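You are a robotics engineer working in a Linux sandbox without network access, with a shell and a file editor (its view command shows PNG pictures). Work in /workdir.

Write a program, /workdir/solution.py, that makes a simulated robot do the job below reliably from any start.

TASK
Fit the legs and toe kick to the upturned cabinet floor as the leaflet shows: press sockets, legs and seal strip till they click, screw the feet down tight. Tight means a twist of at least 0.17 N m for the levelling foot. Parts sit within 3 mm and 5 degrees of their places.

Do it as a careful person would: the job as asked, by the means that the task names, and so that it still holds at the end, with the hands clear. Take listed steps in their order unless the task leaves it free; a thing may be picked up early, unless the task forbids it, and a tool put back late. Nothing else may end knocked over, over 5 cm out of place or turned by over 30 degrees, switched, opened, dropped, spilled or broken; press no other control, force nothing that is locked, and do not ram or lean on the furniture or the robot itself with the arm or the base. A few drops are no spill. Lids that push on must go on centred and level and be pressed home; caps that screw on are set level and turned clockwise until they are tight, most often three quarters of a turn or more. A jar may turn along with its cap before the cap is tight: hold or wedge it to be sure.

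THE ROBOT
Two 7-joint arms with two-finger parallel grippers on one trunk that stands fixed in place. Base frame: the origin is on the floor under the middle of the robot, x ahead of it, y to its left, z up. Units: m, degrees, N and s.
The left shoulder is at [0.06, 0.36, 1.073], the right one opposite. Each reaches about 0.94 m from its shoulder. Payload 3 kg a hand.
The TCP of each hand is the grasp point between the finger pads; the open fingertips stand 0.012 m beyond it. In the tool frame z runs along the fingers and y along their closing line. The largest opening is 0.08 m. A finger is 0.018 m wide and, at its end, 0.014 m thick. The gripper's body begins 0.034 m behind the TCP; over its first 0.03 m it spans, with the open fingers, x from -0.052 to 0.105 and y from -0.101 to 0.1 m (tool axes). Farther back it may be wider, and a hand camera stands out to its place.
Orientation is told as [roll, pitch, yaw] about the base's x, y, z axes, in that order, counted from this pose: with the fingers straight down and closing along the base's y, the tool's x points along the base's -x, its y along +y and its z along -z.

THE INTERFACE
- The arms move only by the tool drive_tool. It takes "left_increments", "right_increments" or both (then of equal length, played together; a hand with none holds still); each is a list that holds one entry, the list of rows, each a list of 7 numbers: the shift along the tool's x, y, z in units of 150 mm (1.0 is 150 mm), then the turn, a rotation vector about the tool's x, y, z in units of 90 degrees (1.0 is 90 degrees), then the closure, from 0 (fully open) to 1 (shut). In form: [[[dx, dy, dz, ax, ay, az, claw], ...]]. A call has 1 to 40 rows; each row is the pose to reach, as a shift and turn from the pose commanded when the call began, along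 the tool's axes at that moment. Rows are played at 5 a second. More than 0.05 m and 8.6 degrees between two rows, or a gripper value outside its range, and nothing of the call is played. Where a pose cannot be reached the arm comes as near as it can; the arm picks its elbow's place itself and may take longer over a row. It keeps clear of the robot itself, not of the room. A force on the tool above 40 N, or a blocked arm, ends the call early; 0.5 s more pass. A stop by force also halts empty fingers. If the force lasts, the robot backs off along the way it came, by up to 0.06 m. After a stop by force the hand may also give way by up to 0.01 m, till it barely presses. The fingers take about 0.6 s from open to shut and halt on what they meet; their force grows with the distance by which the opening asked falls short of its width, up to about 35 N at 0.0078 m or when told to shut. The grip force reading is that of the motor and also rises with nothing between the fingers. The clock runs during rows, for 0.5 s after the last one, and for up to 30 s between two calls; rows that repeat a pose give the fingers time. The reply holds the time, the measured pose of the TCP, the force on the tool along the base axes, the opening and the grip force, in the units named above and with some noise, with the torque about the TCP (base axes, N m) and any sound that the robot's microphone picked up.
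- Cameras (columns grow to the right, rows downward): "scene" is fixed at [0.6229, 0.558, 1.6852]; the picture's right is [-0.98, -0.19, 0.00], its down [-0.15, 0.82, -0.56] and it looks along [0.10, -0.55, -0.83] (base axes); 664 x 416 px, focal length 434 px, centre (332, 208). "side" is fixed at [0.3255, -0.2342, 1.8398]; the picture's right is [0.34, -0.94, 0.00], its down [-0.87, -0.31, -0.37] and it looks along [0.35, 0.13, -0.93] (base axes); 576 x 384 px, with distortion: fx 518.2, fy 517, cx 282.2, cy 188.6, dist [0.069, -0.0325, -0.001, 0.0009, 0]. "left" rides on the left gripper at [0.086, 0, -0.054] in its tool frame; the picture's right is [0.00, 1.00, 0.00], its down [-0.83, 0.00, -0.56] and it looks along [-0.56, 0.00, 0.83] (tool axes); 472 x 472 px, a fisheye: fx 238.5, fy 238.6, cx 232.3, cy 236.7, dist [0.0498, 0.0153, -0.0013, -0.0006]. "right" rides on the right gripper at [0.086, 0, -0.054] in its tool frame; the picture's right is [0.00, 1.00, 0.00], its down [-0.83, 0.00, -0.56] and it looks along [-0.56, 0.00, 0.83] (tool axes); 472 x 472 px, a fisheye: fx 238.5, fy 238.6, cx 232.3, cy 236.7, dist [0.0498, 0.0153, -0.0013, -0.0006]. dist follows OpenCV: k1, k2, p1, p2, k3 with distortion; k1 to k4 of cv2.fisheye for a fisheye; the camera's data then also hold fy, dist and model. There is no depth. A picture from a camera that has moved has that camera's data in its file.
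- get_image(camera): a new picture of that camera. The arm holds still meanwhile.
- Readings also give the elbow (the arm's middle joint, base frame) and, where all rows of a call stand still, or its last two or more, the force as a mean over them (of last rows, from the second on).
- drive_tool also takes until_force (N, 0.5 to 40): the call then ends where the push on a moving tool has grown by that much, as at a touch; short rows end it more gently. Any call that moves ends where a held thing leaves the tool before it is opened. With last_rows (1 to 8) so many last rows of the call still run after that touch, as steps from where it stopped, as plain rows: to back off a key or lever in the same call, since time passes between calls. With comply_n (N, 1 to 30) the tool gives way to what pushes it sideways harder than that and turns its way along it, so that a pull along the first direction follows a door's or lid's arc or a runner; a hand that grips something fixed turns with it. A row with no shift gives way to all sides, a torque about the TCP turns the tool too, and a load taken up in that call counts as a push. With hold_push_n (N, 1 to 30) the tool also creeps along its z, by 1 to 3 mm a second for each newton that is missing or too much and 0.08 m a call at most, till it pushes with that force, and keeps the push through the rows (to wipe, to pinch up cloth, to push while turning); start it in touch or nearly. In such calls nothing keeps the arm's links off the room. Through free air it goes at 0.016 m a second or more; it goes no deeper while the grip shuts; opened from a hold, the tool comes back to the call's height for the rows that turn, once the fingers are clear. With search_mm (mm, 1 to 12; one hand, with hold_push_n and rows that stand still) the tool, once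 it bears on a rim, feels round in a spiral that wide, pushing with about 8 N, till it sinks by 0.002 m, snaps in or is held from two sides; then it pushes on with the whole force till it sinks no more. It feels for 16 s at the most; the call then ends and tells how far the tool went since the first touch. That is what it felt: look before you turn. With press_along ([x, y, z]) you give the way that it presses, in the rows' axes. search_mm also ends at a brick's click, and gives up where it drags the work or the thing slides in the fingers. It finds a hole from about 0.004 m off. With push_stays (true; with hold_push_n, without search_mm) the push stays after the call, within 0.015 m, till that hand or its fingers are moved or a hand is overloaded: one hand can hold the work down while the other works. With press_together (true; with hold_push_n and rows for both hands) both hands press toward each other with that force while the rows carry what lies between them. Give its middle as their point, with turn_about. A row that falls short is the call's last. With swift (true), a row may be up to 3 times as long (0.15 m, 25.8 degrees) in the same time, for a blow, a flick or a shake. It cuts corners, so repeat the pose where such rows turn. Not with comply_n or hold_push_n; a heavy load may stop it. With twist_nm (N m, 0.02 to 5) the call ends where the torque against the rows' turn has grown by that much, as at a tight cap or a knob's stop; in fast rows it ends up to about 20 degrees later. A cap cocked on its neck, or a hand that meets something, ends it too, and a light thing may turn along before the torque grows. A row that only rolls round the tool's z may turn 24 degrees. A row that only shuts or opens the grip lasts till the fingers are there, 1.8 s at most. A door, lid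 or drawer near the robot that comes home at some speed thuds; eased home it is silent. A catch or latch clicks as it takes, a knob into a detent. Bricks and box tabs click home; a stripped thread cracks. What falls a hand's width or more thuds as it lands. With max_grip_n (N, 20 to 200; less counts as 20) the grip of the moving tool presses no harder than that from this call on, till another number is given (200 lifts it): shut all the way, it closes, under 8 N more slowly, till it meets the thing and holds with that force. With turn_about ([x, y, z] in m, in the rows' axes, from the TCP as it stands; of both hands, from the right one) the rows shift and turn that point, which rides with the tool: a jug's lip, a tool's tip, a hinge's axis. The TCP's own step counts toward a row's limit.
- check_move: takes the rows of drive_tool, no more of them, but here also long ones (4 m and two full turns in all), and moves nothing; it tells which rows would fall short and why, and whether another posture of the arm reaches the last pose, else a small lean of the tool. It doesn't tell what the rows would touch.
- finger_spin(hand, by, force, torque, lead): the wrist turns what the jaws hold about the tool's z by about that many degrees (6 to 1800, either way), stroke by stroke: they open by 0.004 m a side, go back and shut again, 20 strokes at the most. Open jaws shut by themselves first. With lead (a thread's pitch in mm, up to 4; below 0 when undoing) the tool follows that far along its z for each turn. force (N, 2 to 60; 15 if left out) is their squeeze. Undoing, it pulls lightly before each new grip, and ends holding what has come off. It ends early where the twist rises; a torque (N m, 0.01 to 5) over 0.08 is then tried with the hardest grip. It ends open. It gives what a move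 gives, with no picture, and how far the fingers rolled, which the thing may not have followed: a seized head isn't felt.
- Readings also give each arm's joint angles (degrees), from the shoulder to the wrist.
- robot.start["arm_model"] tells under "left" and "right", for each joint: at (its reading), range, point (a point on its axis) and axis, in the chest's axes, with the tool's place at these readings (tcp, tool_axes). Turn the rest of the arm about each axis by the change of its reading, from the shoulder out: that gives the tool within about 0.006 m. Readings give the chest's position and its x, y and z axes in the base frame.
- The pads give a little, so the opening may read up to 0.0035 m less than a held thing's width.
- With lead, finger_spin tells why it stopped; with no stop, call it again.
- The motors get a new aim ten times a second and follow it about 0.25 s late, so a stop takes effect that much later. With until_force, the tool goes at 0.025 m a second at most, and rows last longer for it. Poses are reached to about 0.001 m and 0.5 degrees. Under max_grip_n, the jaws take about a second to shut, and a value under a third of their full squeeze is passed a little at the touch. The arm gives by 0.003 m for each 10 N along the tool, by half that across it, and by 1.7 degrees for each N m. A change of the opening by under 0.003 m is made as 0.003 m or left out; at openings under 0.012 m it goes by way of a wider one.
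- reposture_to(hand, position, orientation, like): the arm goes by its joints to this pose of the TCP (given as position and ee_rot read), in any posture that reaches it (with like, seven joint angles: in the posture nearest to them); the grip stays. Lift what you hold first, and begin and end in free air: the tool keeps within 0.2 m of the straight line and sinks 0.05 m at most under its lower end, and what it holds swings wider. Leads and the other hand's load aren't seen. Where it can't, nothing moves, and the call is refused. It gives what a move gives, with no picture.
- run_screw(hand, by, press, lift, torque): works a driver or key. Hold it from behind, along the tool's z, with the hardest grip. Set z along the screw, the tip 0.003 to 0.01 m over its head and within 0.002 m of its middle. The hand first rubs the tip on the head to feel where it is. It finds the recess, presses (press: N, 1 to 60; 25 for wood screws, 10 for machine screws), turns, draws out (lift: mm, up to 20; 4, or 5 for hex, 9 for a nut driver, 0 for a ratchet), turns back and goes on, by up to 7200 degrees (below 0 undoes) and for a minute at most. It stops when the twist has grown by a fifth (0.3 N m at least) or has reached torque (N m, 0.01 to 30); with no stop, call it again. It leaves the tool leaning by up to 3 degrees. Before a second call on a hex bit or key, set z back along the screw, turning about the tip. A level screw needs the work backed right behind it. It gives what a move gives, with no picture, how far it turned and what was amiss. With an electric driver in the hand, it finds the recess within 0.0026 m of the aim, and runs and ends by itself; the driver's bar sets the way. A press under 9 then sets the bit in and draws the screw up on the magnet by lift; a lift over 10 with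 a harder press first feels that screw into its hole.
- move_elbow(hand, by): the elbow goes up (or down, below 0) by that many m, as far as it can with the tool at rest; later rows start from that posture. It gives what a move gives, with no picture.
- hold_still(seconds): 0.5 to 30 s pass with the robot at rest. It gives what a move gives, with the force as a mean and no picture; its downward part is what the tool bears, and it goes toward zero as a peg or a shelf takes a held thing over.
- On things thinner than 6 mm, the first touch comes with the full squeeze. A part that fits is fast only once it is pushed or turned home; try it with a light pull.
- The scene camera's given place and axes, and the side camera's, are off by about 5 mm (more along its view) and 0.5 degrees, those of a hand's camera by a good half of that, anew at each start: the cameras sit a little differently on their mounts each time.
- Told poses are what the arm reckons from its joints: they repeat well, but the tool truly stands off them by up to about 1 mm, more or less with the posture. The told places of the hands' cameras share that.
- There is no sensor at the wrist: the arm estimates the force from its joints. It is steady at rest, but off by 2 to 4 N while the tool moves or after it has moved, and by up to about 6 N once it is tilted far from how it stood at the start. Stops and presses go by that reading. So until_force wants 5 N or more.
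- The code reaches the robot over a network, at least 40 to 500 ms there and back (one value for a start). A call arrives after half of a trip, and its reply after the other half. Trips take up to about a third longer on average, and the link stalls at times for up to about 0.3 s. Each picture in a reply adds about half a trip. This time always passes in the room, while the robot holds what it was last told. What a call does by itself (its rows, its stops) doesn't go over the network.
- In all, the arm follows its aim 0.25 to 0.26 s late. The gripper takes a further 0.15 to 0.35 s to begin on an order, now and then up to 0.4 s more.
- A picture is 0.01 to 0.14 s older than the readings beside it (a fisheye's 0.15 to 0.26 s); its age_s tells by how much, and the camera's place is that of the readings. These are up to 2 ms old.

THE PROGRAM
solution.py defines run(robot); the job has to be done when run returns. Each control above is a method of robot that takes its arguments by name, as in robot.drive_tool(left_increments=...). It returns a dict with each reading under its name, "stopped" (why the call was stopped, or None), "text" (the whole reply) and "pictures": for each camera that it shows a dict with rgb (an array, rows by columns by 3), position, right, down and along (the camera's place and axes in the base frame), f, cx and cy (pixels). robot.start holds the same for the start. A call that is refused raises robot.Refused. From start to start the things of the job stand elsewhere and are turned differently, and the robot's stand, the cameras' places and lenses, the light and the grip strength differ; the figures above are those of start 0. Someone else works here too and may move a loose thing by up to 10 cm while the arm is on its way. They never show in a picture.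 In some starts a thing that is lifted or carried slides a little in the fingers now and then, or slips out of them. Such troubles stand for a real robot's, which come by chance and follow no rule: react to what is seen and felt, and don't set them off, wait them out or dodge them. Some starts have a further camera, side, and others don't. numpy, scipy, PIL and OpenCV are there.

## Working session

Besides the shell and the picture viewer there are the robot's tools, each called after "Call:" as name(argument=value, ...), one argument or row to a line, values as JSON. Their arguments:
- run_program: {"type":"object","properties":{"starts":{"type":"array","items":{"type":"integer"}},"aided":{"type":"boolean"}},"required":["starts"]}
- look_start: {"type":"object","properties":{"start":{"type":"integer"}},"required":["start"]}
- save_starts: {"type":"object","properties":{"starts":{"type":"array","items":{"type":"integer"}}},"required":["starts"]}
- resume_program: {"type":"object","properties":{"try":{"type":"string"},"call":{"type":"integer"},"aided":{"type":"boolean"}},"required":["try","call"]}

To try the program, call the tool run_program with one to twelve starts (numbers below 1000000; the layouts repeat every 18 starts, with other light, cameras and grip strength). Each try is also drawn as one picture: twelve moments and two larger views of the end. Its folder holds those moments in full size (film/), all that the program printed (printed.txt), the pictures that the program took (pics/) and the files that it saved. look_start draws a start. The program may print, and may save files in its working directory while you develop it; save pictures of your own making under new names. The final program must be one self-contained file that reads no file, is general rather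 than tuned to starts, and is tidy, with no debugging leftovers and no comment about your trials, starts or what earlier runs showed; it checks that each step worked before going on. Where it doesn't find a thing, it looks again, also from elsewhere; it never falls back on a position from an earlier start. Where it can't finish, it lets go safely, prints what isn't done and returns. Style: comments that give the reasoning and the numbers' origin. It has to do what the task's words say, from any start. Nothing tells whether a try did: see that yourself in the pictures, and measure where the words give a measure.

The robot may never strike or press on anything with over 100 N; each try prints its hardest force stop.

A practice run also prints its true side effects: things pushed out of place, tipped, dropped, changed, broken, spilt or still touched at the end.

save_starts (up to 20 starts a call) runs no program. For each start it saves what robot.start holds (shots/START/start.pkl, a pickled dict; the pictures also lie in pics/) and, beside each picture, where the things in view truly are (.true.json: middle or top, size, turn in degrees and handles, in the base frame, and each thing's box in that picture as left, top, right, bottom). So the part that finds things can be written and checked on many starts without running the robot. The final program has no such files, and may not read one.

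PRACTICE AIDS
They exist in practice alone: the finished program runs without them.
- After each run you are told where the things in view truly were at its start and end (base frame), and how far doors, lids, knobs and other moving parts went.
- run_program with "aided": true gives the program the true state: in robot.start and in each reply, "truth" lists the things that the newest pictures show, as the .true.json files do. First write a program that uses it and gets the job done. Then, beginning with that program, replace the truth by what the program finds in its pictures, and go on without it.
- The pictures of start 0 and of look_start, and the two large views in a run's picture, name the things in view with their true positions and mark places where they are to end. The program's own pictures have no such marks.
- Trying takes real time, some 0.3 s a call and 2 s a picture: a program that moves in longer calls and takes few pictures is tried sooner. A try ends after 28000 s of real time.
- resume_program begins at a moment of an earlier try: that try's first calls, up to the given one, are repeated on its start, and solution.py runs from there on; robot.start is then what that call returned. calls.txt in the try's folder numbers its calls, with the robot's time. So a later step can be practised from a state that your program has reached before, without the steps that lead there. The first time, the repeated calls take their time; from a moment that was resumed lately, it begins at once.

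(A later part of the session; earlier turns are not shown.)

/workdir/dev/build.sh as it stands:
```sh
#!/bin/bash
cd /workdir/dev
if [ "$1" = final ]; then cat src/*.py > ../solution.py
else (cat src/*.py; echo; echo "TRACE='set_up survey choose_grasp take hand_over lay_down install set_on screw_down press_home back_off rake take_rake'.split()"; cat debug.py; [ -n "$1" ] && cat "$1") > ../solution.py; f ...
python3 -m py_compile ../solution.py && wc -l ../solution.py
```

```bash
cd /workdir/dev; cat src/30_vision*
```

```text
# ---------------------------------------------------------------------------------------------
# Seeing. Parts are found by colour and then measured by fitting their outlines to the edges.
# ---------------------------------------------------------------------------------------------
CAMERA = shift([0.086, 0, -0.054]) @ spin(Y, -34.2) @ spin(Z, 90)      # in the tool frame, as told


def sample(image, pixels):
    """The image's values at an array of places (column, row) between its pixels."""
    shape = pixels.shape[:-1] + image.shape[2:]
    if pixels.size == 0:
        return np.zeros(shape)
    flat = pixels.reshape(-1, pixels.shape[-2] if pixels.ndim > 2 else 1, 2)
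    return cv2.remap(image, flat.astype(np.float32), None, cv2.INTER_LINEAR).reshape(shape)


def ramp(values, zero, one):
    """A soft threshold: 0 up to one value, 1 from the other on."""
    return np.clip((values - zero) / (one - zero), 0, 1)


class View:
    """One picture of a hand's fisheye camera. `mount` corrects how that sits on the tool."""

    def __init__(self, picture, mount, tool, opening):
        self.told = tool @ CAMERA
        self.remount(mount)
        self.focal = np.array([picture['f'], picture['fy']])
        self.middle = np.array([picture['cx'], picture['cy']])
        self.lens = np.r_[picture['dist'][::-1], 1]
        self.rgb = np.asarray(picture['rgb'], np.float32)
        # The body and the fingers hide things; the camera's own housing does not.
        self.hand = Thing(hand_solids(round(opening / MM))[:5], tool)
        red, green, blue = cv2.split(cv2.GaussianBlur(self.rgb, (0, 0), 0.8))
        bright = (red + green + blue) / 3
        warm = np.log((red + 2) / (blue + 8))       # the unequal offsets make black count as cold
        tint = np.log((green + 6) ** 2 / (red + 6) / (blue + 6)) / 2
        # Colours count from the brown bench's, which takes out exposure and cast. Then white and
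        # grey have a warmth of -0.45 or less, and the green toe kick alone has a tint above 0.
        brown = (red > 1.22 * blue) & (tint > 0.05) & (bright > 12)
        if brown.sum() < 300:
            brown = warm >= np.percentile(warm, 99.8)
        self.bright = bright / max(np.median(bright[brown]), 1)
        self.warm = warm - np.median(warm[brown])
        self.green = ramp(tint - np.median(tint[brown]), 0, 0.06) * ramp(self.warm, -0.12, -0.27)
        # Edges are sought in the logarithms of red, green and blue, and in the warmth.
        tone = np.log(cv2.GaussianBlur(self.rgb, (0, 0), 0.6) + 12)
        self.tone = np.dstack([tone, 1.5 * (tone[..., 0] - tone[..., 2])])

    def remount(self, mount):
        self.pose = self.told @ nudge(mount)
        self.eye = place(self.pose)

    def pixels(self, points):
        """Where the points are in the picture, by OpenCV's fisheye model."""
        ray = (points - self.eye) @ self.pose[:3, :3]
        off = np.hypot(ray[..., 0], ray[..., 1]) + 1e-12
        theta = np.arctan2(off, ray[..., 2])
        scale = theta * np.polyval(self.lens, np.minimum(theta, 1.5) ** 2) / off
        return ray[..., :2] * scale[..., None] * self.focal + self.middle

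    def shows(self, points, others=()):
        """Which points lie inside the picture's circle (61 degrees) and are hidden by nothing."""
        pixels = self.pixels(points)
        size = np.array(self.bright.shape[::-1])
        seen = ((pixels > 4) & (pixels < size - 5)).all(-1)
        seen &= norm((pixels - self.middle) / self.focal) < 1.06
        seen &= self.hand.entry(self.eye, points, 1.2 * MM) > 1
        for other in others:
            seen &= other.entry(self.eye, points, 1.5 * MM) > 1
        return seen

    def onto(self, points, height):
        """Where the rays through the points meet a level plane."""
        rays = points - self.eye
        return self.eye + rays * ((height - self.eye[2]) / np.minimum(rays[..., 2:], -1e-3))


def grid(low, high, height, pitch):
    """Points on a level plane between two corners."""
    x, y = np.meshgrid(np.arange(low[0], high[0], pitch), np.arange(low[1], high[1], pitch),
                       indexing='ij')
    return np.dstack([x, y, np.full_like(x, height)])


def find_holes(view, middle, half):
    """The middles of round dark spots of a peg hole's size (9.4 mm) on a level plane."""
    pitch = 0.5 * MM
    points = grid(middle - half, middle + half, middle[2], pitch)
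    flat = sample(view.rgb, view.pixels(points)).mean(2)
    surround = cv2.morphologyEx(cv2.GaussianBlur(flat, (0, 0), 1.5), cv2.MORPH_CLOSE,
                                cv2.getStructuringElement(cv2.MORPH_ELLIPSE, (33, 33)))
    dark = 1 - flat / (surround + 1)
    # Blur makes a far hole pale, so each spot is measured against its own darkest point.
    dark /= np.maximum(cv2.dilate(cv2.GaussianBlur(dark, (0, 0), 2), np.ones((31, 31))), 0.25)
    _, labels, stats, _ = cv2.connectedComponentsWithStats((dark > 0.55).astype(np.uint8))
    holes = []
    for label, (left, top, width, height, area) in enumerate(stats):
        # A hole is 19 cells wide, and a disc fills 0.79 of its box.
        if 13 <= min(width, height) and max(width, height) <= 28 and area > 0.62 * width * height:
            near = np.s_[max(top - 3, 0):top + height + 3, max(left - 3, 0):left + width + 3]
            weight = ramp(dark[near], 0.3, 0.75)
            weight *= cv2.dilate((labels[near] == label).astype(np.uint8), np.ones((5, 5)))
            holes.append(np.tensordot(weight, points[near], 2) / weight.sum())
    holes = np.reshape(holes, (-1, 3))
    return holes[view.shows(holes)]


def pair_holes(holes, panel, within):
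    """The holes that belong to the panel's pattern, and their numbers in it."""
    distances = norm(holes[:, None, :2] - apply(panel, HOLES)[:, :2])
    known = distances.min(1) < within
    return holes[known], distances.argmin(1)[known]


def match_panel(holes):
    """The pose of the panel, front toward the robot, that explains most holes, and how many."""
    best = None, 0
    for hole, mine, yaw in itertools.product(holes, HOLES, range(-30, 31, 2)):
        panel = shift(hole) @ spin(Z, yaw) @ shift(-mine)
        count = len(set(pair_holes(holes, panel, 6 * MM)[1]))
        if count > best[1]:
            best = panel, count
    return best


def calibrate(views, panel, height=None):
    """The camera's mount and the panel's pose that together explain the holes in all views, or None
    if they do not do so to a third of a pixel. The panel's height may be given."""
    sightings = []
    for view in views:      # the holes are 32 mm apart, so within 13 mm none is taken for the next
        holes, numbers = pair_holes(find_holes(view, place(panel), 0.17), panel, 13 * MM)
        sightings.append((view, view.pixels(holes), HOLES[numbers]))

    def moved(x):
        rise = x[8] if height is None else height - panel[2, 3]
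        return shift([x[6], x[7], rise]) @ panel @ spin(Z, x[9])

    def misfit(x):
        errors = []
        for view, pixels, holes in sightings:
            view.remount(x[:6])
            errors.append(view.pixels(apply(moved(x), holes)) - pixels)
        return np.concatenate(errors).ravel()

    if sum(len(pixels) >= 8 for _, pixels, _ in sightings) < 3:
        return None
    best = least_squares(misfit, np.zeros(10), x_scale=[MM] * 3 + [0.2] * 3 + [MM] * 3 + [0.2],
                         loss='soft_l1', f_scale=0.3)
    return (best.x[:6], moved(best.x)) if np.median(abs(misfit(best.x))) < 0.3 else None


def edge_offsets(view, things, others, window):
    """Seeks the picture's edges within a window (m) round the things' outlines. Returns the points in
    sight, how a shift of each moves it outward in the picture, how far out (pixels) its edge is, how
    clear that is, and the count of all points."""
    rims = []
    for thing in things:
        spacing = max(norm(thing.centre - view.eye) / view.focal[0] * 3, thing.radius / 40)
        points, out = thing.outline(view.eye, spacing)
        seen = view.shows(points, [other for other in (*things, *others) if other is not thing])
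        rims.append((points[seen], out[seen], len(points)))
    points, out = (np.concatenate([rim[i] for rim in rims]) for i in (0, 1))
    pixels = view.pixels(points)
    lens = np.stack([view.pixels(points + 1e-5 * axis) - pixels for axis in (X, Y, Z)], -1) / 1e-5
    along = np.einsum('nij,nj->ni', lens, np.cross(out, unit(points - view.eye)))
    normal = unit(along[:, ::-1] * [1, -1])
    rate = np.einsum('ni,nij->nj', normal, lens)        # pixels along the normal per metre moved
    reach = np.maximum(window * norm(rate), 1.5)[:, None]
    steps = np.arange(-14, 14.1, 0.5)
    profile = sample(view.tone, pixels[:, None] + steps[:, None] * normal[:, None])
    slope = norm(profile[:, 2:] - profile[:, :-2])
    steps = steps[1:-1]
    peak = (slope[:, 1:-1] >= slope[:, :-2]) & (slope[:, 1:-1] > slope[:, 2:])
    # Glints and shadows make edges too; the step from a part to the brown bench counts extra.
    warming = np.clip(profile[:, 4:, 3] - profile[:, :-4, 3], 0, 0.6)
    near = np.maximum(1 - (steps[1:-1] / reach / 1.3) ** 2, 0)
    merit = (np.minimum(slope[:, 1:-1], 0.5) + warming) * peak * near
    best = merit.argmax(1) + 1
    rows = np.arange(len(best))
    weight = ramp(slope[rows, best], 0.06, 0.2) * (merit.max(1, initial=0) > 0)
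    # Logarithms find an edge in light and shade alike, but pull a blurred one to its dark side.
    slope = norm(np.exp(profile[:, 2:, :3]) - np.exp(profile[:, :-2, :3]))
    close = np.clip(best[:, None] + np.arange(-2, 3), 1, len(steps) - 2)
    best = close[rows, slope[rows[:, None], close].argmax(1)]
    before, top, after = (slope[rows, best + i] for i in (-1, 0, 1))
    between = (before - after) / np.minimum(before - 2 * top + after, -1e-6)
    offset = steps[best] + 0.25 * np.clip(between, -1, 1)
    return points, rate, offset, weight, sum(rim[2] for rim in rims)


class Fit:
    """Moves a rigid group of things till their outlines lie on the edges in the views.

    `doubt` says how far (three shifts, three turns, in the pose `axes`) they may be off. The edges are
    sought within ever narrower `windows` (mm), and each round is a robust least-squares step.
    """

    def __init__(self, views, things, doubt, axes, others=(), windows=(5, 4, 3, 2, 1.2, 0.8)):
        doubt, step = np.asarray(doubt, float), np.zeros(6)
        for window in windows:
            self.motion = axes @ nudge(step) @ inverse(axes)
            now = [thing.at(self.motion @ thing.pose) for thing in things]
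            found = [edge_offsets(view, now, others, window * MM) for view in views]
            points, rate, offset, weight = (np.concatenate(c) for c in list(zip(*found))[:4])
            lever = np.cross(points - place(axes), rate)
            slopes = np.c_[rate @ axes[:3, :3], np.radians(lever @ axes[:3, :3])] * doubt
            so_far = np.divide(step, doubt, out=np.zeros(6), where=doubt > 0)
            change = np.zeros(6)
            scale = np.maximum(window * MM * norm(rate), 1.0)
            for tighten in (1, 0.6, 0.4, 0.3):
                # Neighbouring points err together, so each counts as good to a pixel only.
                trust = weight / (1 + ((offset - slopes @ change) / (scale * tighten)) ** 2) ** 2
                normal = slopes.T @ (slopes * trust[:, None]) + np.eye(6)
                change = np.linalg.solve(normal, slopes.T @ (trust * offset) - so_far)
            step = step + change * doubt
        self.step = step
        self.motion = axes @ nudge(step) @ inverse(axes)
        self.spread = np.sqrt(np.diag(np.linalg.inv(normal))) * doubt
        # The share of the outline that is in sight, and the share of that which lies on an edge
        # to within a pixel or, close up, the 0.35 mm to which the shapes are known.
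        self.seen = len(points) / sum(count for *_, count in found)
        close = abs(offset - slopes @ change) < np.maximum(0.35 * MM * norm(rate), 1.0)
        self.support = (weight * close).sum() / max(len(points), 1)


def fit_resting(views, thing, others, doubt=10 * MM):
    """Measures a thing that rests on something level: it can only slide and turn."""
    upright_round = thing.kind and thing.kind.period == 0 and abs(thing.pose[2, 2]) > 0.9
    # A wide search can be led astray by a shadow or a glint, so a narrow one competes with it.
    fit = max((Fit(views, [thing], [doubt, doubt, 0, 0, 0, 0 if upright_round else 15], shift(thing.centre),
                   others, windows) for windows in ((5, 4, 3, 2, 1.2, 0.8), (2, 1.2, 0.8))),
              key=lambda fit: fit.support)
    return thing.at(fit.motion @ thing.pose), fit


def fit_held(view, load, tool, others=()):
    """Measures a part in the fingers of the hand at `tool`, and tells the support for that.

    The jaws leave it three ways to slip: along them, across them, and swivelling between the pads.
    One picture hardly tells its distance, so each such slip has to earn its way by a better fit.
    """
    roll = 2 if load.kind is SOCKET else 0.3        # a socket may also turn on its round collar
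    swivel = 5 if load.radius < 0.1 else 1.5
    # The other hand's camera is off by what the two arms disagree: a millimetre or two.
    loose = 1 if apart(view.hand.pose, tool)[0] < MM else 3

    def fitted(across, down, turn):
        slip = np.array([across * MM, 0, down * MM, 0, turn, 0])
        guess = load.at(tool @ nudge(slip) @ inverse(tool) @ load.pose)
        doubt = np.array([1.2 * MM, 0.5 * MM, 1.2 * MM, 0.3, swivel / 5, roll]) * loose
        fit = Fit([view], [guess], doubt, tool, others, (2, 1.2, 0.8) if loose == 1 else (3, 2, 1.2, 0.8))
        size = norm((slip + fit.step) * [1 / MM, 0, 0.7 / MM, 0, 3.5 / swivel, 0])
        return fit.support - min(0.02 * size, 0.2), guess.at(fit.motion @ guess.pose), fit.support

    # The worse the unslipped part fits, the farther off the fit is started again.
    best = fitted(0, 0, 0)
    for doubtful, scale in ((0.9, 1), (0.6, 2.5)):
        if best[0] < doubtful:
            slips = itertools.product((0, 3, -3), (0, 3.5, 7), (0, swivel, -swivel))
            best = max([best] + [fitted(*np.multiply(slip, scale)) for slip in slips],
                       key=lambda entry: entry[0])
    return best[1:]
```

```bash
cd /workdir/dev; cat src/35_search*; cat debug.py | head -120
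```

```text
class Bench:
    """The bench top: its height, its front, back and right edges, and the panel lying on it."""

    def __init__(self, panel, views):
        self.panel, self.height = panel, panel[2, 3] - 18 * MM
        points = grid(place(panel) - 0.7, place(panel) + 0.7, self.height, 5 * MM)
        # It reaches as far as rows and columns of this map are brown for a good part.
        brown = np.any([(sample(view.warm, view.pixels(points)) > -0.17) & view.shows(points)
                        for view in views], axis=0).astype(np.uint8)
        brown = cv2.morphologyEx(brown, cv2.MORPH_OPEN, np.ones((5, 5)))    # drops the floor's print
        rows, columns = (np.flatnonzero(count > 0.25 * count.max())
                         for count in (brown.sum(1), brown.sum(0)))
        self.low, self.high = points[rows[0], columns[0], :2], points[rows[-1], columns[-1], :2]

    def on_panel(self, points, margin=0.0):
        local = apply(inverse(self.panel), points)[..., :2]
        return (abs(local) < PANEL[0].corners.max(0)[:2] + margin).all(-1)

    def holds(self, points, margin=0.0):
        """Which points lie over the bench, that far from its edges."""
        return ((points[..., :2] > self.low + margin) & (points[..., :2] < self.high - margin)).all(-1)

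    def sunk(self, thing):
        """How deep the thing's corners would be in the bench or the panel."""
        corners = apply(thing.pose, thing.solids[0].corners)
        return max((self.height + 18 * MM * self.on_panel(corners, -5 * MM) - corners[:, 2]).max(), 0)

    def bears(self, thing):
        """Whether the thing lies over the top that its height suggests: panel or bench."""
        if thing.heights()[0] > self.height + 9 * MM:
            return self.on_panel(thing.centre)
        return self.holds(thing.centre, -0.01) and not self.on_panel(thing.centre)

    def foreground(self, view, points, warmth=-0.22):
        """+1 where a thing (colder than that) hides the bench or the panel, -1 where none does,
        0 if unknown. The usual limit is halfway between the bench's warmth and a grey part's."""
        pixels = view.pixels(points)
        warm, bright = sample(view.warm, pixels), sample(view.bright, pixels)
        seen = view.shows(points) & self.holds(view.onto(points, self.height))
        thing = ramp(warm, warmth + 0.1, warmth - 0.1)
        over = seen & self.on_panel(view.onto(points, self.panel[2, 3]))
        if over.sum() > 100:    # the panel is white: things on it are darker or bluer
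            darker = ramp(bright / np.percentile(bright[over], 70), 0.55, 0.35)
            bluer = ramp(warm - np.median(warm[over]), -0.10, -0.18)
            thing = np.where(over, np.maximum(darker, bluer), thing)
        return (2 * thing - 1) * seen


def silhouette(view, thing, corner, pitch, shape):
    """The cells of a level grid that the thing's main solids cover in the view."""
    covered = np.zeros(shape, np.uint8)
    for solid in thing.solids[:2]:
        cells = (view.onto(apply(thing.pose, solid.corners), corner[2]) - corner) / pitch
        eighths = (cells[:, 1::-1] * 8).round().astype(np.int32)
        cv2.fillConvexPoly(covered, cv2.convexHull(eighths), 1, shift=3)
    return covered


def candidates(view, model, area, bench):
    """Rough poses at which the model's silhouette is filled and the band round it is not."""
    long = model.radius > 0.1
    pitch, step = (3.5 * MM, 3) if long else (2 * MM, 15)
    tile = 40       # cells; a silhouette changes little within a tile
    half = int(model.radius * 1.45 / pitch) + 8
    level = model.centre[2]
    points = grid(area[0] - half * pitch, area[1] + (half + tile) * pitch, level, pitch)
    if model.kind is BOARD:
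        images = [(2 * sample(view.green, view.pixels(points)) - 1) * view.shows(points)]
    else:   # a deep shadow is as cold as a grey part, but a black part in it is colder still
        images = [bench.foreground(view, points, warmth) for warmth in (-0.22, -0.75)]
    images = np.array(images, np.float32)
    period = 180 if long else (model.kind.period or step) if abs(model.pose[2, 2]) > 0.9 else 360
    band = cv2.getStructuringElement(cv2.MORPH_ELLIPSE, (7, 7))
    cells = np.indices((2 * half + 1, 2 * half + 1)).transpose(1, 2, 0)
    found = []
    for i, j in itertools.product(*(range(0, int(n) + 1, tile) for n in (area[1] - area[0]) / pitch)):
        patches = images[:, i:i + tile + 2 * half, j:j + tile + 2 * half]
        if (patches[0, half - 6:6 - half, half - 6:6 - half] > 0.5).sum() < 20:
            continue
        middle = points[i + half + tile // 2, j + half + tile // 2] * [1, 1, 0]
        scores, poses = [], []
        for yaw in range(0, period, step):
            poses.append(shift(middle) @ spin(Z, yaw) @ model.pose)
            inside = silhouette(view, model.at(poses[-1]), points[i + tile // 2, j + tile // 2], pitch,
                                cells.shape[:2])
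            around, inside = cv2.dilate(inside, band) - inside, cv2.erode(inside, band[2:5, 2:5])
            if long and inside.any():   # only the ends tell where it lies along its length
                along = abs((cells - cells[inside > 0].mean(0)) @ spin(Z, yaw)[:2, 0])
                ends = 1 + 4 * (along > along[inside > 0].max() - 3)
                inside, around = inside * ends, around * ends
            template = inside / max(inside.sum(), 1) - 0.7 * around / max(around.sum(), 1)
            scores.append(np.max([cv2.matchTemplate(patch, template.astype(np.float32), cv2.TM_CCORR)
                                  for patch in patches], axis=0))
        # A full match scores 1.7, and a patch that is filled all over 0.3.
        best, turn = np.max(scores, 0), np.argmax(scores, 0)
        for a, b in zip(*np.nonzero((best >= cv2.dilate(best, np.ones((11, 11)))) & (best > 0.9))):
            offset = np.array([a - tile // 2, b - tile // 2, 0]) * pitch
            found.append((best[a, b], model.at(shift(offset) @ poses[turn[a, b]])))
    kept = []
    for _, thing in sorted(found, key=lambda entry: -entry[0]):
        if all(norm(thing.centre - other.centre) > 0.015 for other in kept):
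            kept.append(thing)
    return kept


def lookalikes(thing):
    """The thing, and the same turned end for end where a silhouette hardly tells them apart."""
    if thing.kind in (SOCKET, FOOT) or (thing.kind is not BOARD and thing.pose[2, 2] > 0.95):
        return [thing]
    middle = apply(thing.pose, thing.solids[0].centre if thing.kind is BOARD else thing.local_centre)
    return [thing, thing.at(spin(Z, 180, middle) @ thing.pose)]


class Patches:
    """A view as a map of the bench: +1 where it has a kind's colour, below 0 where it has another,
    0 where the hand or a known thing is in the way."""
    PITCH = 2.5 * MM

    def __init__(self, view, kind, bench, known):
        points = grid(view.eye - 0.45, view.eye + 0.45, bench.height, self.PITCH)
        self.view, self.corner = view, points[0, 0]
        bright, green = (sample(image, view.pixels(points)) for image in (view.bright, view.green))
        votes = (2 * green - 1) * view.shows(points) if kind is BOARD else bench.foreground(view, points)
        unlike = (bright < kind.shade[0]) | (bright > kind.shade[1]) | ((green > 0.5) != (kind is BOARD))
        self.votes = np.where(unlike, np.minimum(votes, -0.3 * abs(votes)), votes).astype(np.float32)
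        hidden = np.max([self.covered(thing) for thing in known if thing.solids is not PANEL], axis=0)
        self.votes[(cv2.dilate(hidden, np.ones((3, 3))) > 0) & ((self.votes < 0) | (kind is not BOARD))] = 0

    def covered(self, thing):
        return silhouette(self.view, thing, self.corner, self.PITCH, self.votes.shape)

    def under(self, thing):
        """The area of the right colour that the thing covers, less that of the wrong one."""
        covered = self.covered(thing)
        return cv2.mean(self.votes, covered)[0] * cv2.countNonZero(covered) * self.PITCH ** 2

    def at(self, points):
        cells = (self.view.onto(points, self.corner[2]) - self.corner) / self.PITCH
        return sample(self.votes, cells[..., 1::-1])


def cover_patches(maps, model, middle, bench):
    """Poses near a point in which the model covers its colour best: a random search that starts
    from 400 orientations, which leaves no gap over 20 degrees for parts as symmetric as these."""
    def scored(pose):
        thing = model.at(pose)
        return sum(patches.under(thing) for patches in maps) - 2 * bench.sunk(thing) * model.radius, thing

    random = np.random.default_rng(0)
    ranked = [scored(nudge(np.r_[middle, turn]) @ shift(-model.solids[0].centre))
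              for turn in Rotation.random(400, random).as_rotvec(degrees=True)]
    for count, sizes in ((30, np.geomspace(1, 0.4, 50)), (8, np.geomspace(0.6, 0.1, 120))):
        ranked = sorted(ranked, key=lambda entry: -entry[0])[:count]
        for i, size in itertools.product(range(count), sizes):
            step = random.normal(size=6) * size * np.repeat([3 * MM + model.radius / 20, 8], 3)
            tried = scored(nudge(step, ranked[i][1].centre) @ ranked[i][1].pose)
            ranked[i] = max(ranked[i], tried, key=lambda entry: entry[0])
    return [thing for _, thing in sorted(ranked, key=lambda entry: -entry[0])]


def tumbled(views, kind, area, bench, known):
    """Poses for parts that lie anyhow, as on an edge or across others. They are sought where the
    views together leave room for something of the kind's colour."""
    maps, model = [Patches(view, kind, bench, known) for view in views], kind.at(np.eye(4))
    points = np.array([grid(*area, bench.height + height * MM, 6 * MM) for height in range(6, 120, 6)])
    votes = np.array([[patches.at(level) for level in points] for patches in maps])
    filled = (votes > -0.2).all(0) & ((votes > 0.5).sum(0) >= 2)
    density = uniform_filter(filled.astype(float), 5, mode='constant')
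    for _ in range(kind.count):
        if density.max() < 0.25:        # of a 30 mm cube; even the thin strip fills more
            break
        near = norm(points - points[density == density.max()][0]) < 1.3 * model.radius
        density[near] = 0
        things = cover_patches(maps, model, points[near & filled].mean(0), bench)
        if model.radius > 0.1:      # these have the same silhouette when turned over
            things = [thing.at(thing.pose @ spin(axis, 180, model.solids[0].centre))
                      for thing in things[:2] for axis in (0 * X, X, Y, Z)]
        for thing in things:
            fit = Fit(views, [thing], np.repeat([8 * MM, 15], 3), shift(thing.centre), known,
                      (6, 5, 4, 3, 2, 1.2, 0.8))
            thing = thing.at(fit.motion @ thing.pose)
            # It may lie where a part of another kind was, having knocked that away.
            clashes = any(overlap(thing, other) for other in known if other.kind in (kind, None))
            if bench.sunk(thing) < 4 * MM and not clashes:
                yield thing


def clips_seen(view, thing, others):
    """From -1 to 1: whether it is black where a toe kick has its clips. Outlines miss those."""
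    clips = apply(thing.pose, [solid.centre for solid in thing.solids[1:]])
    seen = view.shows(clips, [Thing(thing.solids[:1], thing.pose), *others])
    black = ramp(sample(view.bright, view.pixels(clips)), 0.9, 0.5)
    return (thing.kind is BOARD) * np.mean(seen * (2 * black - 1))


def shade_fits(view, thing, others):
    """Whether the thing's pixels have its kind's colour: colder than the bench, and black, grey or
    green. A leg has to be colder still, or a shadow of its size would pass for one."""
    core = thing.core()
    core = core[view.shows(core, others)]
    if len(core) < 10:
        return False
    share = np.median(sample(view.bright, view.pixels(core)))
    green, warm = sample(view.green, view.pixels(core)).mean(), sample(view.warm, view.pixels(core))
    return (thing.kind.shade[0] <= share <= thing.kind.shade[1]
            and np.percentile(warm, 70) < -0.22 and (thing.kind is not LEG or np.median(warm) < -0.53)
            and (green > 0.5) == (thing.kind is BOARD))


def judge(views, thing, others):
    """The thing as the best view measures it, and how well the views bear it out (0 to 1). Near views
    that show much of it count most."""
    fits = []
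    for view in views:
        if view.shows(apply(thing.pose, thing.solids[0].corners), others).mean() > 0.2:
            fitted, fit = fit_resting([view], thing, others)
            if fit.seen > 0.4:
                pinned = fit.spread[:2].max() < 1.5 * MM    # a long part's end is among the edges
                # A glint can spoil the colour in one view, so a wrong colour only counts against.
                support = fit.support * (1 if shade_fits(view, fitted, others) else 0.65)
                fits.append((fit.seen ** 3 / norm(thing.centre - view.eye) ** 2, pinned, support, fitted))
    if not any(pinned for _, pinned, _, _ in fits):
        return thing, 0.0
    weights, pinned, supports, things = zip(*fits)
    best = np.argmax(np.prod([weights, pinned, supports], axis=0))
    return things[best], np.average(supports, weights=weights)


def overlap(a, b):
    """Whether the two would fill the same space."""
    return (norm(a.centre - b.centre) < a.radius + b.radius
            and min(a.gap(b.core(), 0), b.gap(a.core(), 0)) < -MM)


def find_parts(views, models, guesses, area, bench, known, anyhow):
    """All things like the models within the area (two corners), or as guessed, that are not among
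    the known, each with its support. Those of the kinds in `anyhow` may lie in any way."""
    found = {}
    for tall in (True, False):      # tall things first, since they hide the others
        before, rough = [*known, *found], [guess for guess in guesses if (guess.kind is BOARD) == tall]
        for model, view in itertools.product([m for m in models if (m.kind is BOARD) == tall], views):
            free = [thing for thing in candidates(view, model, area, bench)
                    if bench.bears(thing) and shade_fits(view, thing, before)
                    and not any(overlap(thing, other) for other in before)]
            for thing in free[:3 if model.radius > 0.1 else 8]:
                rough += lookalikes(fit_resting([view], thing, before)[0])
        judged = [judge(views, thing, before) for thing in rough]
        for kind in (kind for kind in anyhow if (kind is BOARD) == tall):
            # So free a fit flatters, and any dark patch might pass; but nothing else is green.
            judged += [(thing, judge(views, thing, before)[1] - (0 if tall else 0.08))
                       for thing in tumbled(views, kind, area, bench, before)]
        judged.sort(key=lambda entry: -entry[1] - 0.2 * sum(clips_seen(v, entry[0], before) for v in views))
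        for thing, support in judged:       # most of a true part's outline lies on edges
            if support > 0.6 and not any(overlap(thing, other) for other in found):
                found[thing] = support
    return found


def find_leaflet(views, bench):
    """The leaflet's stand, from its outline. The fit is started from many places behind the panel."""
    best, best_support = None, -1
    for behind, aside in itertools.product((0.14, 0.16, 0.18), np.arange(-0.06, 0.121, 0.02)):
        stand = Thing(LEAFLET, bench.panel @ shift([behind, aside, -18 * MM]))
        fit = Fit(views, [stand], [0.02, 0.02, 0, 0, 0, 1], shift(stand.centre), windows=(12, 8, 4, 3))
        if fit.support > best_support:
            best, best_support = stand.at(fit.motion @ stand.pose), fit.support
    return best


def find_clutter(views, bench, known):
    """Points filling whatever else stands on the bench: no view sees bare bench through them."""
    levels, below = [], True
    for height in (8, 16, 30, 45, 60):
        points = grid(bench.low, bench.high, bench.height + height * MM, 6 * MM)
        votes = np.array([bench.foreground(view, points) for view in views])
        for view, vote in zip(views, votes):
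            for thing in known:
                hidden = vote > 0
                vote[hidden] = np.where(thing.entry(view.eye, points[hidden], 8 * MM) < 9, -1, 1)
        filled = below & (votes >= 0).all(0) & ((votes > 0).sum(0) >= 2)
        below = cv2.morphologyEx(filled.astype(np.uint8), cv2.MORPH_OPEN, np.ones((2, 2))) > 0
        levels.append(points[below])
        if height >= 30:    # thin, shiny tops drop out of the vote: allow for 25 mm more
            levels.append(points[below] + 25 * MM * Z)
    return np.concatenate(levels)


# ======================= development only =======================
import pickle, time, traceback, sys, os
np.set_printoptions(precision=2, suppress=True, linewidth=200)
_LOG = open('log.txt', 'w', buffering=1); _S = {'call': 0, 'pic': 0, 'job': None, 'truth': None, 't': 0, 'depth': 0}
def log(*a): print(f"[{_S['call']:4d} {_S['t']:6.1f}]", *a, file=_LOG)
_print = print
def print(*a, **k):
    _print(*a, **k)
    if 'file' not in k: log('PRINT', *a)
def _pp(T):
    l, y = lean_and_yaw(T); return f"{place(T)*1000} lean {l[:2]} yaw {y:.1f}"
class _Robot:
    def __init__(s, r): s.r = r; s.start = r.start; s.Refused = r.Refused
    def __getattr__(s, name):
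        def f(**k):
            r = getattr(s.r, name)(**k); _S['call'] += 1; _S['t'] = r.get('time_s', _S['t'])
            if r.get('truth'): _S['truth'] = r['truth']
            h = 'left' if 'left_increments' in k or k.get('hand') == 'left' else 'right'
            if name != 'get_image' and h + '_position' in r:
                n = len(k[h + '_increments'][0]) if h + '_increments' in k else 0
                o = {a: b for a, b in k.items() if 'increments' not in a and a != 'press_along'}
                extra = {a: b for a, b in r.items() if not a.startswith(('left', 'right', 'chest', 'time', 'text', 'stopped', 'pictures', 'truth'))}
                log('    .', h[0], name if name != 'drive_tool' else n, o or '', np.array(r[h + '_position']) * 1000, r[h + '_ee_rot'], 'F', r[h + '_force'], 'T', r[h + '_wrist_torque'], 'o', r[h + '_opening'], r[h + '_finger_force'], 'J', np.array(r[h + '_joint angles']).round().astype(int), 'Ey', round(r[h + '_elbow'][1], 2), 'sw', round(np.degrees(np.arcsin(np.prod(np.sin(np.radians(r[h + '_joint angles'][1:3])))))), extra or '', ('STOP ' + r['stopped'][:110]) if r['stopped'] else '')
            return r
        return f
_K = {k.name: k for k in KINDS}
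_th = lambda t: t and (t.kind.name, t.pose, t.kind.grips.index(t.grip))
_unth = lambda t: t and _K[t[0]].at(t[1], _K[t[0]].grips[t[2]])
_look = Arm.look
def _newlook(self):
    v = _look(self); picture = self.readings['pictures'][self.name]; v.n = _S['pic']; _S['pic'] += 1
    w = _S['job'].world
    th = _th
    pickle.dump(dict(pic={k: x for k, x in picture.items()}, mount=self.mount, pose=self.pose, opening=self.opening, drift=self.drift, truth=_S['truth'], held=self.held and th(self.held), name=self.name, call=_S['call'],
                     loose=w and [th(t) for t in w.loose], fitted=w and [th(t) for t in w.assembly()], panel=w and w.panel), open(f'v{v.n:03d}.pkl', 'wb'))
    note = ''
    for a in _S['job'].arms:
        if a.held and _S['truth']:
            L = a.load; c = [t for t in _S['truth'] if t['name'].split()[-1] in L.kind.name + ' board' and norm(np.array(t['centre']) - L.centre) < 0.04 and ('board' not in t['name'] or L.kind is BOARD)]
            if c:
                t = min(c, key=lambda t: norm(np.array(t['centre']) - L.centre)); e = (np.array(t['centre']) - L.centre) @ a.pose[:3, :3] * 1000
                note += f" HELD {a.name[0]} {L.kind.name} err(tool) {e.round(1)} tilt {t['tilt']} vs {angle(L.pose[:3,2], Z):.0f} yaw {wrap(t['yaw'] - bearing(L.pose[:,0]), 90):.0f}"
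    log('  look', v.n, self.name, note); return v
Arm.look = _newlook
_fit = Fit.__init__
def _newfit(self, views, things, doubt, axes, *a, **k):
    _fit(self, views, things, doubt, axes, *a, **k)
    who = sys._getframe(1).f_code.co_name
    if who not in ("fit_resting", "find_leaflet", "fitted", "<genexpr>", "tumbled"):
        log('  fit', who, [v.n for v in views], len(things), 'step', self.step * [1e3, 1e3, 1e3, 1, 1, 1], 'spread', self.spread * [1e3, 1e3, 1e3, 1, 1, 1], f'seen {self.seen:.2f} sup {self.support:.2f}')
Fit.__init__ = _newfit
def _short(x):
    if isinstance(x, Arm): return x.name
    if isinstance(x, Kind): return x.name
    if isinstance(x, Grasp): return f'Grasp({x.arm.name} {_short(x.thing)} g{x.held.kind.grips.index(x.held.grip)} {"" if x.square else "AWKWARD "}{_pp(x.pose)} cost {x.cost:.0f})'
    if isinstance(x, np.ndarray) and x.shape == (4, 4): return _pp(x)
    if isinstance(x, (int, float, str, type(None))): return str(x)
    if isinstance(x, Thing): return f'{x.kind and x.kind.name}{"" if x.pose[2,2] > 0.999 else round(angle(x.pose[:3,2], Z))}@{(x.centre*1000).round(1)}'
    return type(x).__name__
def _trace(cls, name, after=None):
    f = getattr(cls, name)
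    def g(self, *a, **k):
        t = time.process_time(); log('>', name, *map(_short, a))
        r = f(self, *a, **k); dt = time.process_time() - t
        if r is not None or after or dt > 3: log('<', name, _short(r), f'{dt:.1f}s', after(self, *a) if after else '')
        return r
    setattr(cls, name, g)
def _dump(job, *a):
    w = job.world
    pickle.dump(dict(low=w.bench.low, high=w.bench.high, panel=w.panel, leaflet=w.leaflet.pose, clutter=w.clutter, loose=[_th(t) for t in w.loose], mounts=[a.mount for a in job.arms], drift=job.left.drift), open('world.pkl', 'wb'))
    return f'panel {place(w.panel)*1000} {bearing(w.panel[:,0]):.2f} drift {job.left.drift*1000} bench {w.bench.low} {w.bench.high} clutter {len(w.clutter)} ' + ' | '.join(_short(t) for t in w.loose)
for _n in TRACE: 
    if hasattr(Job, _n): _trace(Job, _n, {'set_up': _dump, 'set_on': lambda j, arm, *a: f'z {arm.pose[2,3]*1000:.1f}'}.get(_n))
_fh = fit_held
def fit_held(view, load, tool, others=()):
    r, s = _fh(view, load, tool, others)
    log('  hold', view.n, load.kind.name, 'moved', ((r.centre - load.centre) @ tool[:3, :3] * 1000).round(1), f'{angle(r.pose[:3,2], load.pose[:3,2]):.1f} sup {s:.2f}'); return r, s
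_adopt = Job.adopt
def _newadopt(self, found):
    log('  found', ' | '.join(f'{_short(t)} {s:.2f}' for t, s in found.items())); _adopt(self, found)
Job.adopt = _newadopt
_stroke = Job.stroke
def _newstroke(self, arm, station, span):
    p, t = _stroke(self, arm, station, span); log(f'  stroke {span} proud {p*1000:.1f} twist {t:.2f}'); return p, t
Job.stroke = _newstroke
_K = {k.name: k for k in KINDS}
def _state(job):
    w = job.world; th = _th
    return dict(bench=dict(vars(w.bench)), leaflet=w.leaflet.pose, clutter=w.clutter, loose=[th(t) for t in w.loose], fitted={(k.name, st): t.pose for (k, st), t in w.fitted.items()},
                arms=[dict(mount=a.mount, drift=a.drift, held=th(a.held), pinch=a.pinch, aim=a.aim, closure=a.closure) for a in job.arms], done=[(k.name, st) for k, st in w.done], active=job.active.name, unseen=job.unseen, first_things=[_th(t) for t in job.first_things if t.kind], pic=_S['pic'], call=_S['call'])
def _restore(job, d):
    th = _unth
    b = Bench.__new__(Bench); vars(b).update(d['bench']); w = job.world = World(b, Thing(LEAFLET, d['leaflet']))
    w.clutter = d['clutter']; w.loose = [th(t) for t in d['loose']]; w.fitted = {(_K[k], st): _K[k].at(p) for (k, st), p in d['fitted'].items()}
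    for a, e in zip(job.arms, d['arms']): vars(a).update(e); a.held = th(e['held'])
    w.done = {(_K[k], st) for k, st in d['done']}; job.active = getattr(job, d['active']); job.unseen = d['unseen']; _S['pic'] = d['pic']; _S['call'] = d['call']
_advance = Job.advance
def _newadvance(self, kind, station):
    if (kind, station) in self.world.done: return
    pickle.dump(_state(self), open(f"s{_S['call']}.pkl", 'wb')); log('ADVANCE', kind.name, station); return _advance(self, kind, station)
Job.advance = _newadvance
_init = Job.__init__
def _newinit(self, robot): _S['job'] = self; _init(self, robot)
Job.__init__ = _newinit
_run = run
def run(robot):
    t = time.process_time()
    try: _run(_Robot(robot))
    except Exception:
        log(traceback.format_exc()); _print(traceback.format_exc()[-600:])
    log('END cpu', time.process_time() - t)
_back = Job.back_off
def _newback(self):
    if not isinstance(sys.exc_info()[1], Trouble): log('BUG', traceback.format_exc()); _print('BUG', traceback.format_exc()[-400:])
    _back(self)
Job.back_off = _newback
```

```bash
cd /workdir/dev; cat t11.py; cat B L C T resume.sh drop.py; ALL=1 SC=1 python3 t11.py 046 3 75 76 77 79 81 | head
```

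```text
from tw import *
d=glob.glob('../runs/'+sys.argv[1]+'*')[0]; ims=[]
crop=int(os.environ.get('CROP',400)); sc=float(os.environ.get('SC',2))
for n in map(int,sys.argv[3:]):
    v=vload(d,n); th=([v.held] if v.held else []) if os.environ.get('HELD','1')=='1' else []
    if os.environ.get('ALL'): th+=v.loose+v.fitted
    ims.append(label(draw(v,th,sc,crop=crop if not os.environ.get('ALL') else None,gamma=float(os.environ.get('G',0.5))),str(n)))
montage(ims,int(sys.argv[2]))
#!/bin/bash
# brief log
./L "$@" | grep -v "ADVANCE\|> choose\|> take\|> install\|> set_on\|sight_seat\|press_home\|back_off\|set_up" | sed 's/  */ /g' | cut -c1-${W:-170}
#!/bin/bash
# L rundir [from] [to] : log without the calls
grep -v "^\[.*\]     \. \|fit tumbled\|survey\|genexpr\|   look [0-9]* [a-z]* $\|choose_grasp list" /workdir/runs/$1*/log.txt | awk -v a=${2:-0} -v b=${3:-99999} '{s=substr($0,2,4)+0; if(substr($0,1,1)!="[" || (s>=a && s<=b)) print}' | cut -c1-${W:-200}
#!/bin/bash
grep -v "genexpr\|fit tumbled" /workdir/runs/$1*/log.txt | awk -v a=${2:-0} -v b=${3:-99999} '{s=substr($0,2,4)+0; if(s>=a && s<=b) print}' | sed 's/  */ /g; s/stopped in row//; s/the force on the tool changed by as much as was asked.*/touch/' | cut -c1-${W:-230}
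#!/bin/bash
# T run pattern before after : calls around the troubles
for n in $(grep "PRINT Trouble: .*$2" /workdir/runs/$1*/log.txt | cut -c2-5); do echo "--- $1 $n"; ./C $1 $((n-$3)) $((n+$4)) | sed "s/ J \[.*sw -*[0-9]*//; s/ T \[[^]]*\]//; s/'stops so far': '[^']*'//; s/spread.*seen/seen/"; done
#!/bin/bash
# resume.sh 025_start4 CALL [extra.py] : builds a solution that restores the job's state at that call
cd /workdir/dev
python3 - "$1" "$2" > /tmp/resume_extra.py <<'PY'
import sys,glob,base64,zlib
d=open(glob.glob(f'/workdir/runs/{sys.argv[1]}*/s{sys.argv[2]}.pkl')[0],'rb').read()
print("import base64,zlib\nJob.set_up=lambda job:_restore(job,pickle.loads(zlib.decompress(base64.b64decode(%r))))"%base64.b64encode(zlib.compress(d)).decode())
PY
[ -n "$3" ] && cat "$3" >> /tmp/resume_extra.py
./build.sh /tmp/resume_extra.py


# development only: lets parts fall in mid carry, to exercise the recovery
_D = {'rng': None, 'n': {}}
_RATE = {'socket': 0.02, 'leg': 0.011, 'toe kick': 0.04, 'foot': 0.03, 'seal strip': 0.05}
_drive = Arm.drive
def _newdrive(self, poses, **options):
    if _D['rng'] is None:
        _D['rng'] = np.random.default_rng([SALT, int(abs(self.robot.start['right_position'][0] * 1e4 + self.robot.start['left_position'][1] * 3e4))])
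    both = all(a.held for a in _S['job'].arms)
    if self.held and not options and sys._getframe(1).f_code.co_name == 'move' and not both:
        name = self.held.kind.name
        hits = np.flatnonzero(_D['rng'].random(len(poses)) < _RATE[name])
        if len(hits) and _D['n'].get(name, 0) < 2:
            _D['n'][name] = _D['n'].get(name, 0) + 1
            held, self.held = self.held, None
            _drive(self, poses[:hits[0] + 1])
            log('DROP', name, (held.at(self.pose @ held.pose).centre * 1000).round(), f'tilt {angle((self.pose @ held.pose)[:3,2], Z):.0f}')
            self.closure = 1 - min(self.pinch + 0.012, OPEN) / OPEN; _drive(self, [self.aim] * 3)
            self.closure = 1; _drive(self, [self.aim] * 2)
            self.held = held
            return _drive(self, [self.aim])
    return _drive(self, poses, **options)
Arm.drive = _newdrive
```

View /workdir/v/a.png

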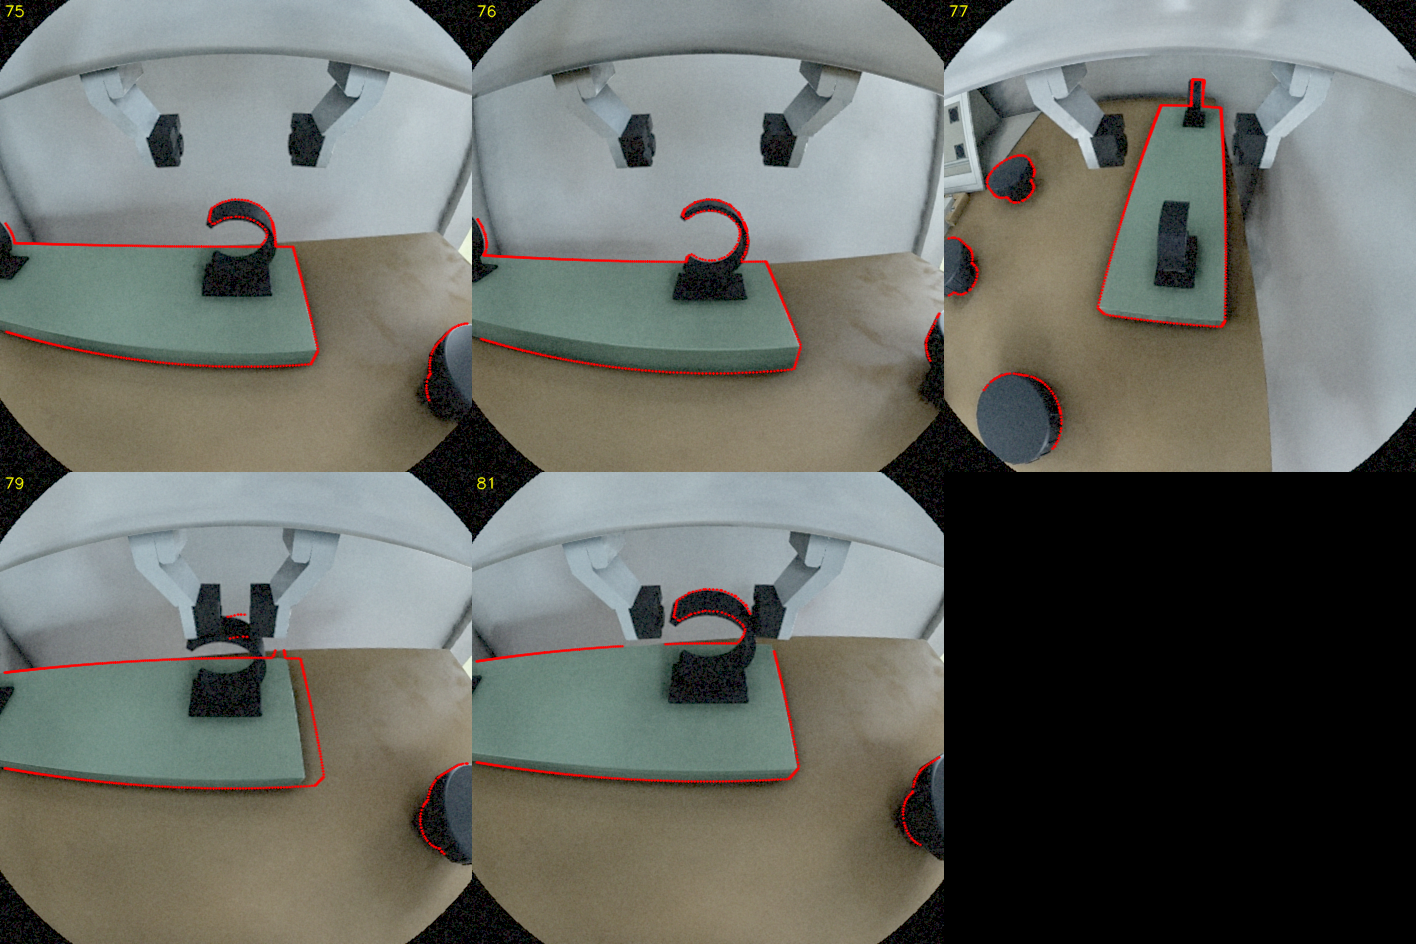

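```bash
cd /workdir/dev; W=220 ./C 046 | sed "s/ J \[.*sw -*[0-9]*//; s/ T \[[^]]*\]//" | tail -50
```

```text
[ 461 929.8] look 75 right 
[ 462 931.0] . r move_elbow {'hand': 'right', 'by': 0.3} [ 736.5 -480.5 821.3] [-0.1, -20.1, -95.0] F [0.7, -0.5, 1.7] o 0.047 0.0 {'stops so far': '1, the 
[ 463 932.8] . r 6 [ 737.9 -466. 818.2] [0.1, -35.0, -95.2] F [-0.1, 0.0, 0.4] o 0.047 0.1 {'stops so far': '1, the hardest at 40 N'} 
[ 464 932.8] look 76 right 
[ 465 934.0] . r move_elbow {'hand': 'right', 'by': 0.3} [ 737.4 -466.1 817.7] [0.2, -35.0, -95.2] F [-0.2, -0.6, 1.2] o 0.047 0.1 {'stops so far': '1, the
[ 466 935.7] . r 6 [ 739.5 -472.3 822.8] [-13.0, -19.5, -60.7] F [0.0, -0.9, 0.0] o 0.047 0.0 {'stops so far': '1, the hardest at 40 N'} 
[ 467 937.5] . r 6 [ 742.2 -480.7 827. ] [-8.7, -3.1, -25.1] F [-0.4, 1.0, -0.5] o 0.047 0.0 {'stops so far': '1, the hardest at 40 N'} 
[ 468 939.2] . r 6 [ 742.9 -486.9 827.7] [0.2, -0.1, -0.2] F [1.2, -1.6, 1.4] o 0.047 0.0 {'stops so far': '1, the hardest at 40 N'} 
[ 469 939.2] look 77 right 
[ 470 941.1] . r 6 [ 740.8 -487.1 835.4] [0.0, 0.0, -32.0] F [0.2, -0.6, 0.4] o 0.056 0.0 {'stops so far': '1, the hardest at 40 N'} 
[ 471 942.9] . r 6 [ 737.5 -487. 842.5] [0.2, 0.1, -70.3] F [-0.8, 0.2, 1.1] o 0.056 0.0 {'stops so far': '1, the hardest at 40 N'} 
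[ 472 944.6] . r 6 [ 735.2 -486.3 843.8] [0.0, 0.1, -95.7] F [-1.0, -1.0, 0.6] o 0.056 0.0 {'stops so far': '1, the hardest at 40 N'} 
[ 473 944.6] look 78 right 
[ 474 945.9] . r 2 [ 735.7 -487. 823.2] [0.0, 0.1, -95.7] F [0.4, -1.2, 0.0] o 0.056 0.2 {'stops so far': '1, the hardest at 40 N'} 
[ 475 948.1] . r 8 {'until_force': 7} [ 735.8 -487. 784.6] [0.0, 0.1, -95.7] F [1.1, -0.5, -0.2] o 0.056 0.1 {'stops so far': '1, the hardest at 40 N'} 
[ 476 949.9] . r 2 {'max_grip_n': 200} [ 738.6 -487.4 793.5] [0.1, -0.2, -95.7] F [3.3, -0.6, 15.4] o 0.0122 37.5 {'stops so far': '1, the hardest at 40 N'} 
[ 477 950.9] . r 2 [ 738.6 -487.4 793.5] [0.1, -0.2, -95.7] F [3.3, -0.7, 15.1] o 0.0122 38.3 {'stops so far': '1, the hardest at 40 N'} 
[ 477 950.9] DEPTH 0 opening 0.0122 clip [ 735.8 -487.06 766.4 ]
[ 478 950.9] look 79 right 
[ 479 953.3] . r 1 [ 739.9 -487.7 798.9] [-0.1, -0.2, -95.7] F [0.2, -1.0, 1.1] o 0.056 0.0 {'stops so far': '1, the hardest at 40 N'} 
[ 480 954.4] . r 3 [ 735.8 -486.5 845. ] [-0.1, -0.2, -95.7] F [1.0, -1.1, -0.1] o 0.056 0.0 {'stops so far': '1, the hardest at 40 N'} 
[ 481 955.5] . r 2 [ 739.7 -488.3 857.8] [-0.1, -0.2, -95.7] F [-0.4, -1.0, 1.3] o 0.056 0.1 {'stops so far': '1, the hardest at 40 N'} 
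[ 482 956.9] . r 4 [ 736.2 -487.3 840.3] [-0.1, -0.2, -95.7] F [0.0, 0.4, 2.0] o 0.056 0.1 {'stops so far': '1, the hardest at 40 N'} 
[ 483 956.9] look 80 right 
[ 484 958.4] . r 3 [ 736.1 -487.5 820. ] [0.3, 0.1, -95.7] F [0.0, -0.1, 1.1] o 0.056 0.1 {'stops so far': '1, the hardest at 40 N'} 
[ 485 960.5] . r 8 {'until_force': 7} [ 736.5 -487.3 780. ] [0.3, 0.1, -95.7] F [0.9, -0.1, 0.6] o 0.056 0.1 {'stops so far': '1, the hardest at 40 N'} 
[ 486 962.4] . r 2 {'max_grip_n': 200} [ 736.4 -486.9 781.1] [0.1, -0.2, -95.8] F [0.2, -0.3, 3.4] o 0.0386 37.5 {'stops so far': '1, the hardest at 40 N'} 
[ 487 963.4] . r 2 [ 736.4 -486.9 781.1] [0.1, -0.2, -95.8] F [0.1, -0.3, 3.3] o 0.0386 37.6 {'stops so far': '1, the hardest at 40 N'} 
[ 487 963.4] DEPTH 4 opening 0.0386 clip [ 736.08 -486.96 766.4 ]
[ 488 963.4] look 81 right 
[ 489 964.5] . r 4 [ 735.9 -487. 799. ] [-0.2, 0.1, -95.8] F [-0.2, 0.4, 0.8] o 0.0 6.8 {'stops so far': '1, the hardest at 40 N'} STOP  4 (right hand): the hel
[ 490 966.3] . r 6 [ 703.1 -468.1 906.9] [0.0, 0.1, -63.9] F [0.0, -0.5, 1.0] o 0.0 26.3 {'stops so far': '1, the hardest at 40 N'} 
[ 491 968.1] . r 6 [ 665.7 -446.1 999.3] [0.1, 0.0, -25.6] F [-0.3, -0.5, 0.1] o 0.0 25.8 {'stops so far': '1, the hardest at 40 N'} 
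[ 492 969.8] . r 6 [ 640.1 -430.3 1030.4] [0.0, 0.0, 0.0] F [-1.0, -0.2, 0.8] o 0.0 26.0 {'stops so far': '1, the hardest at 40 N'} 
[ 492 969.8] PRINT Not done: toe kick, foot, foot, foot, foot, seal strip.
[ 492 969.8] Traceback (most recent call last):
 File "solution.py", line 2209, in run
 try: _run(_Robot(robot))
 ~~~~^^^^^^^^^^^^^^^
 File "solution.py", line 2095, in run
 job.work()
 ~~~~~~~~^^
 File "solution.py", line 2244, in _work
 arm.move(raised(arm.aim, 0.02), pace=0.01); arm.look(); log('LIFTED opening', arm.opening, [(t['centre'], t['tilt']) for t in _S['truth'] if 'kick' in t['name']])
 ~~~~~~~~^^^^^^^^^^^^^^^^^^^^^^^^^^^^^^^^^^
 File "solution.py", line 1088, in move
 raise Trouble(f'the {self.name} arm did not get there ({stopped or "out of reach"})')
<run_path>.Trouble: the right arm did not get there ( 4 (right hand): the held thing left the tool; the commanded pose is now the measured one)

[ 492 969.8] END cpu 54.657475466
```

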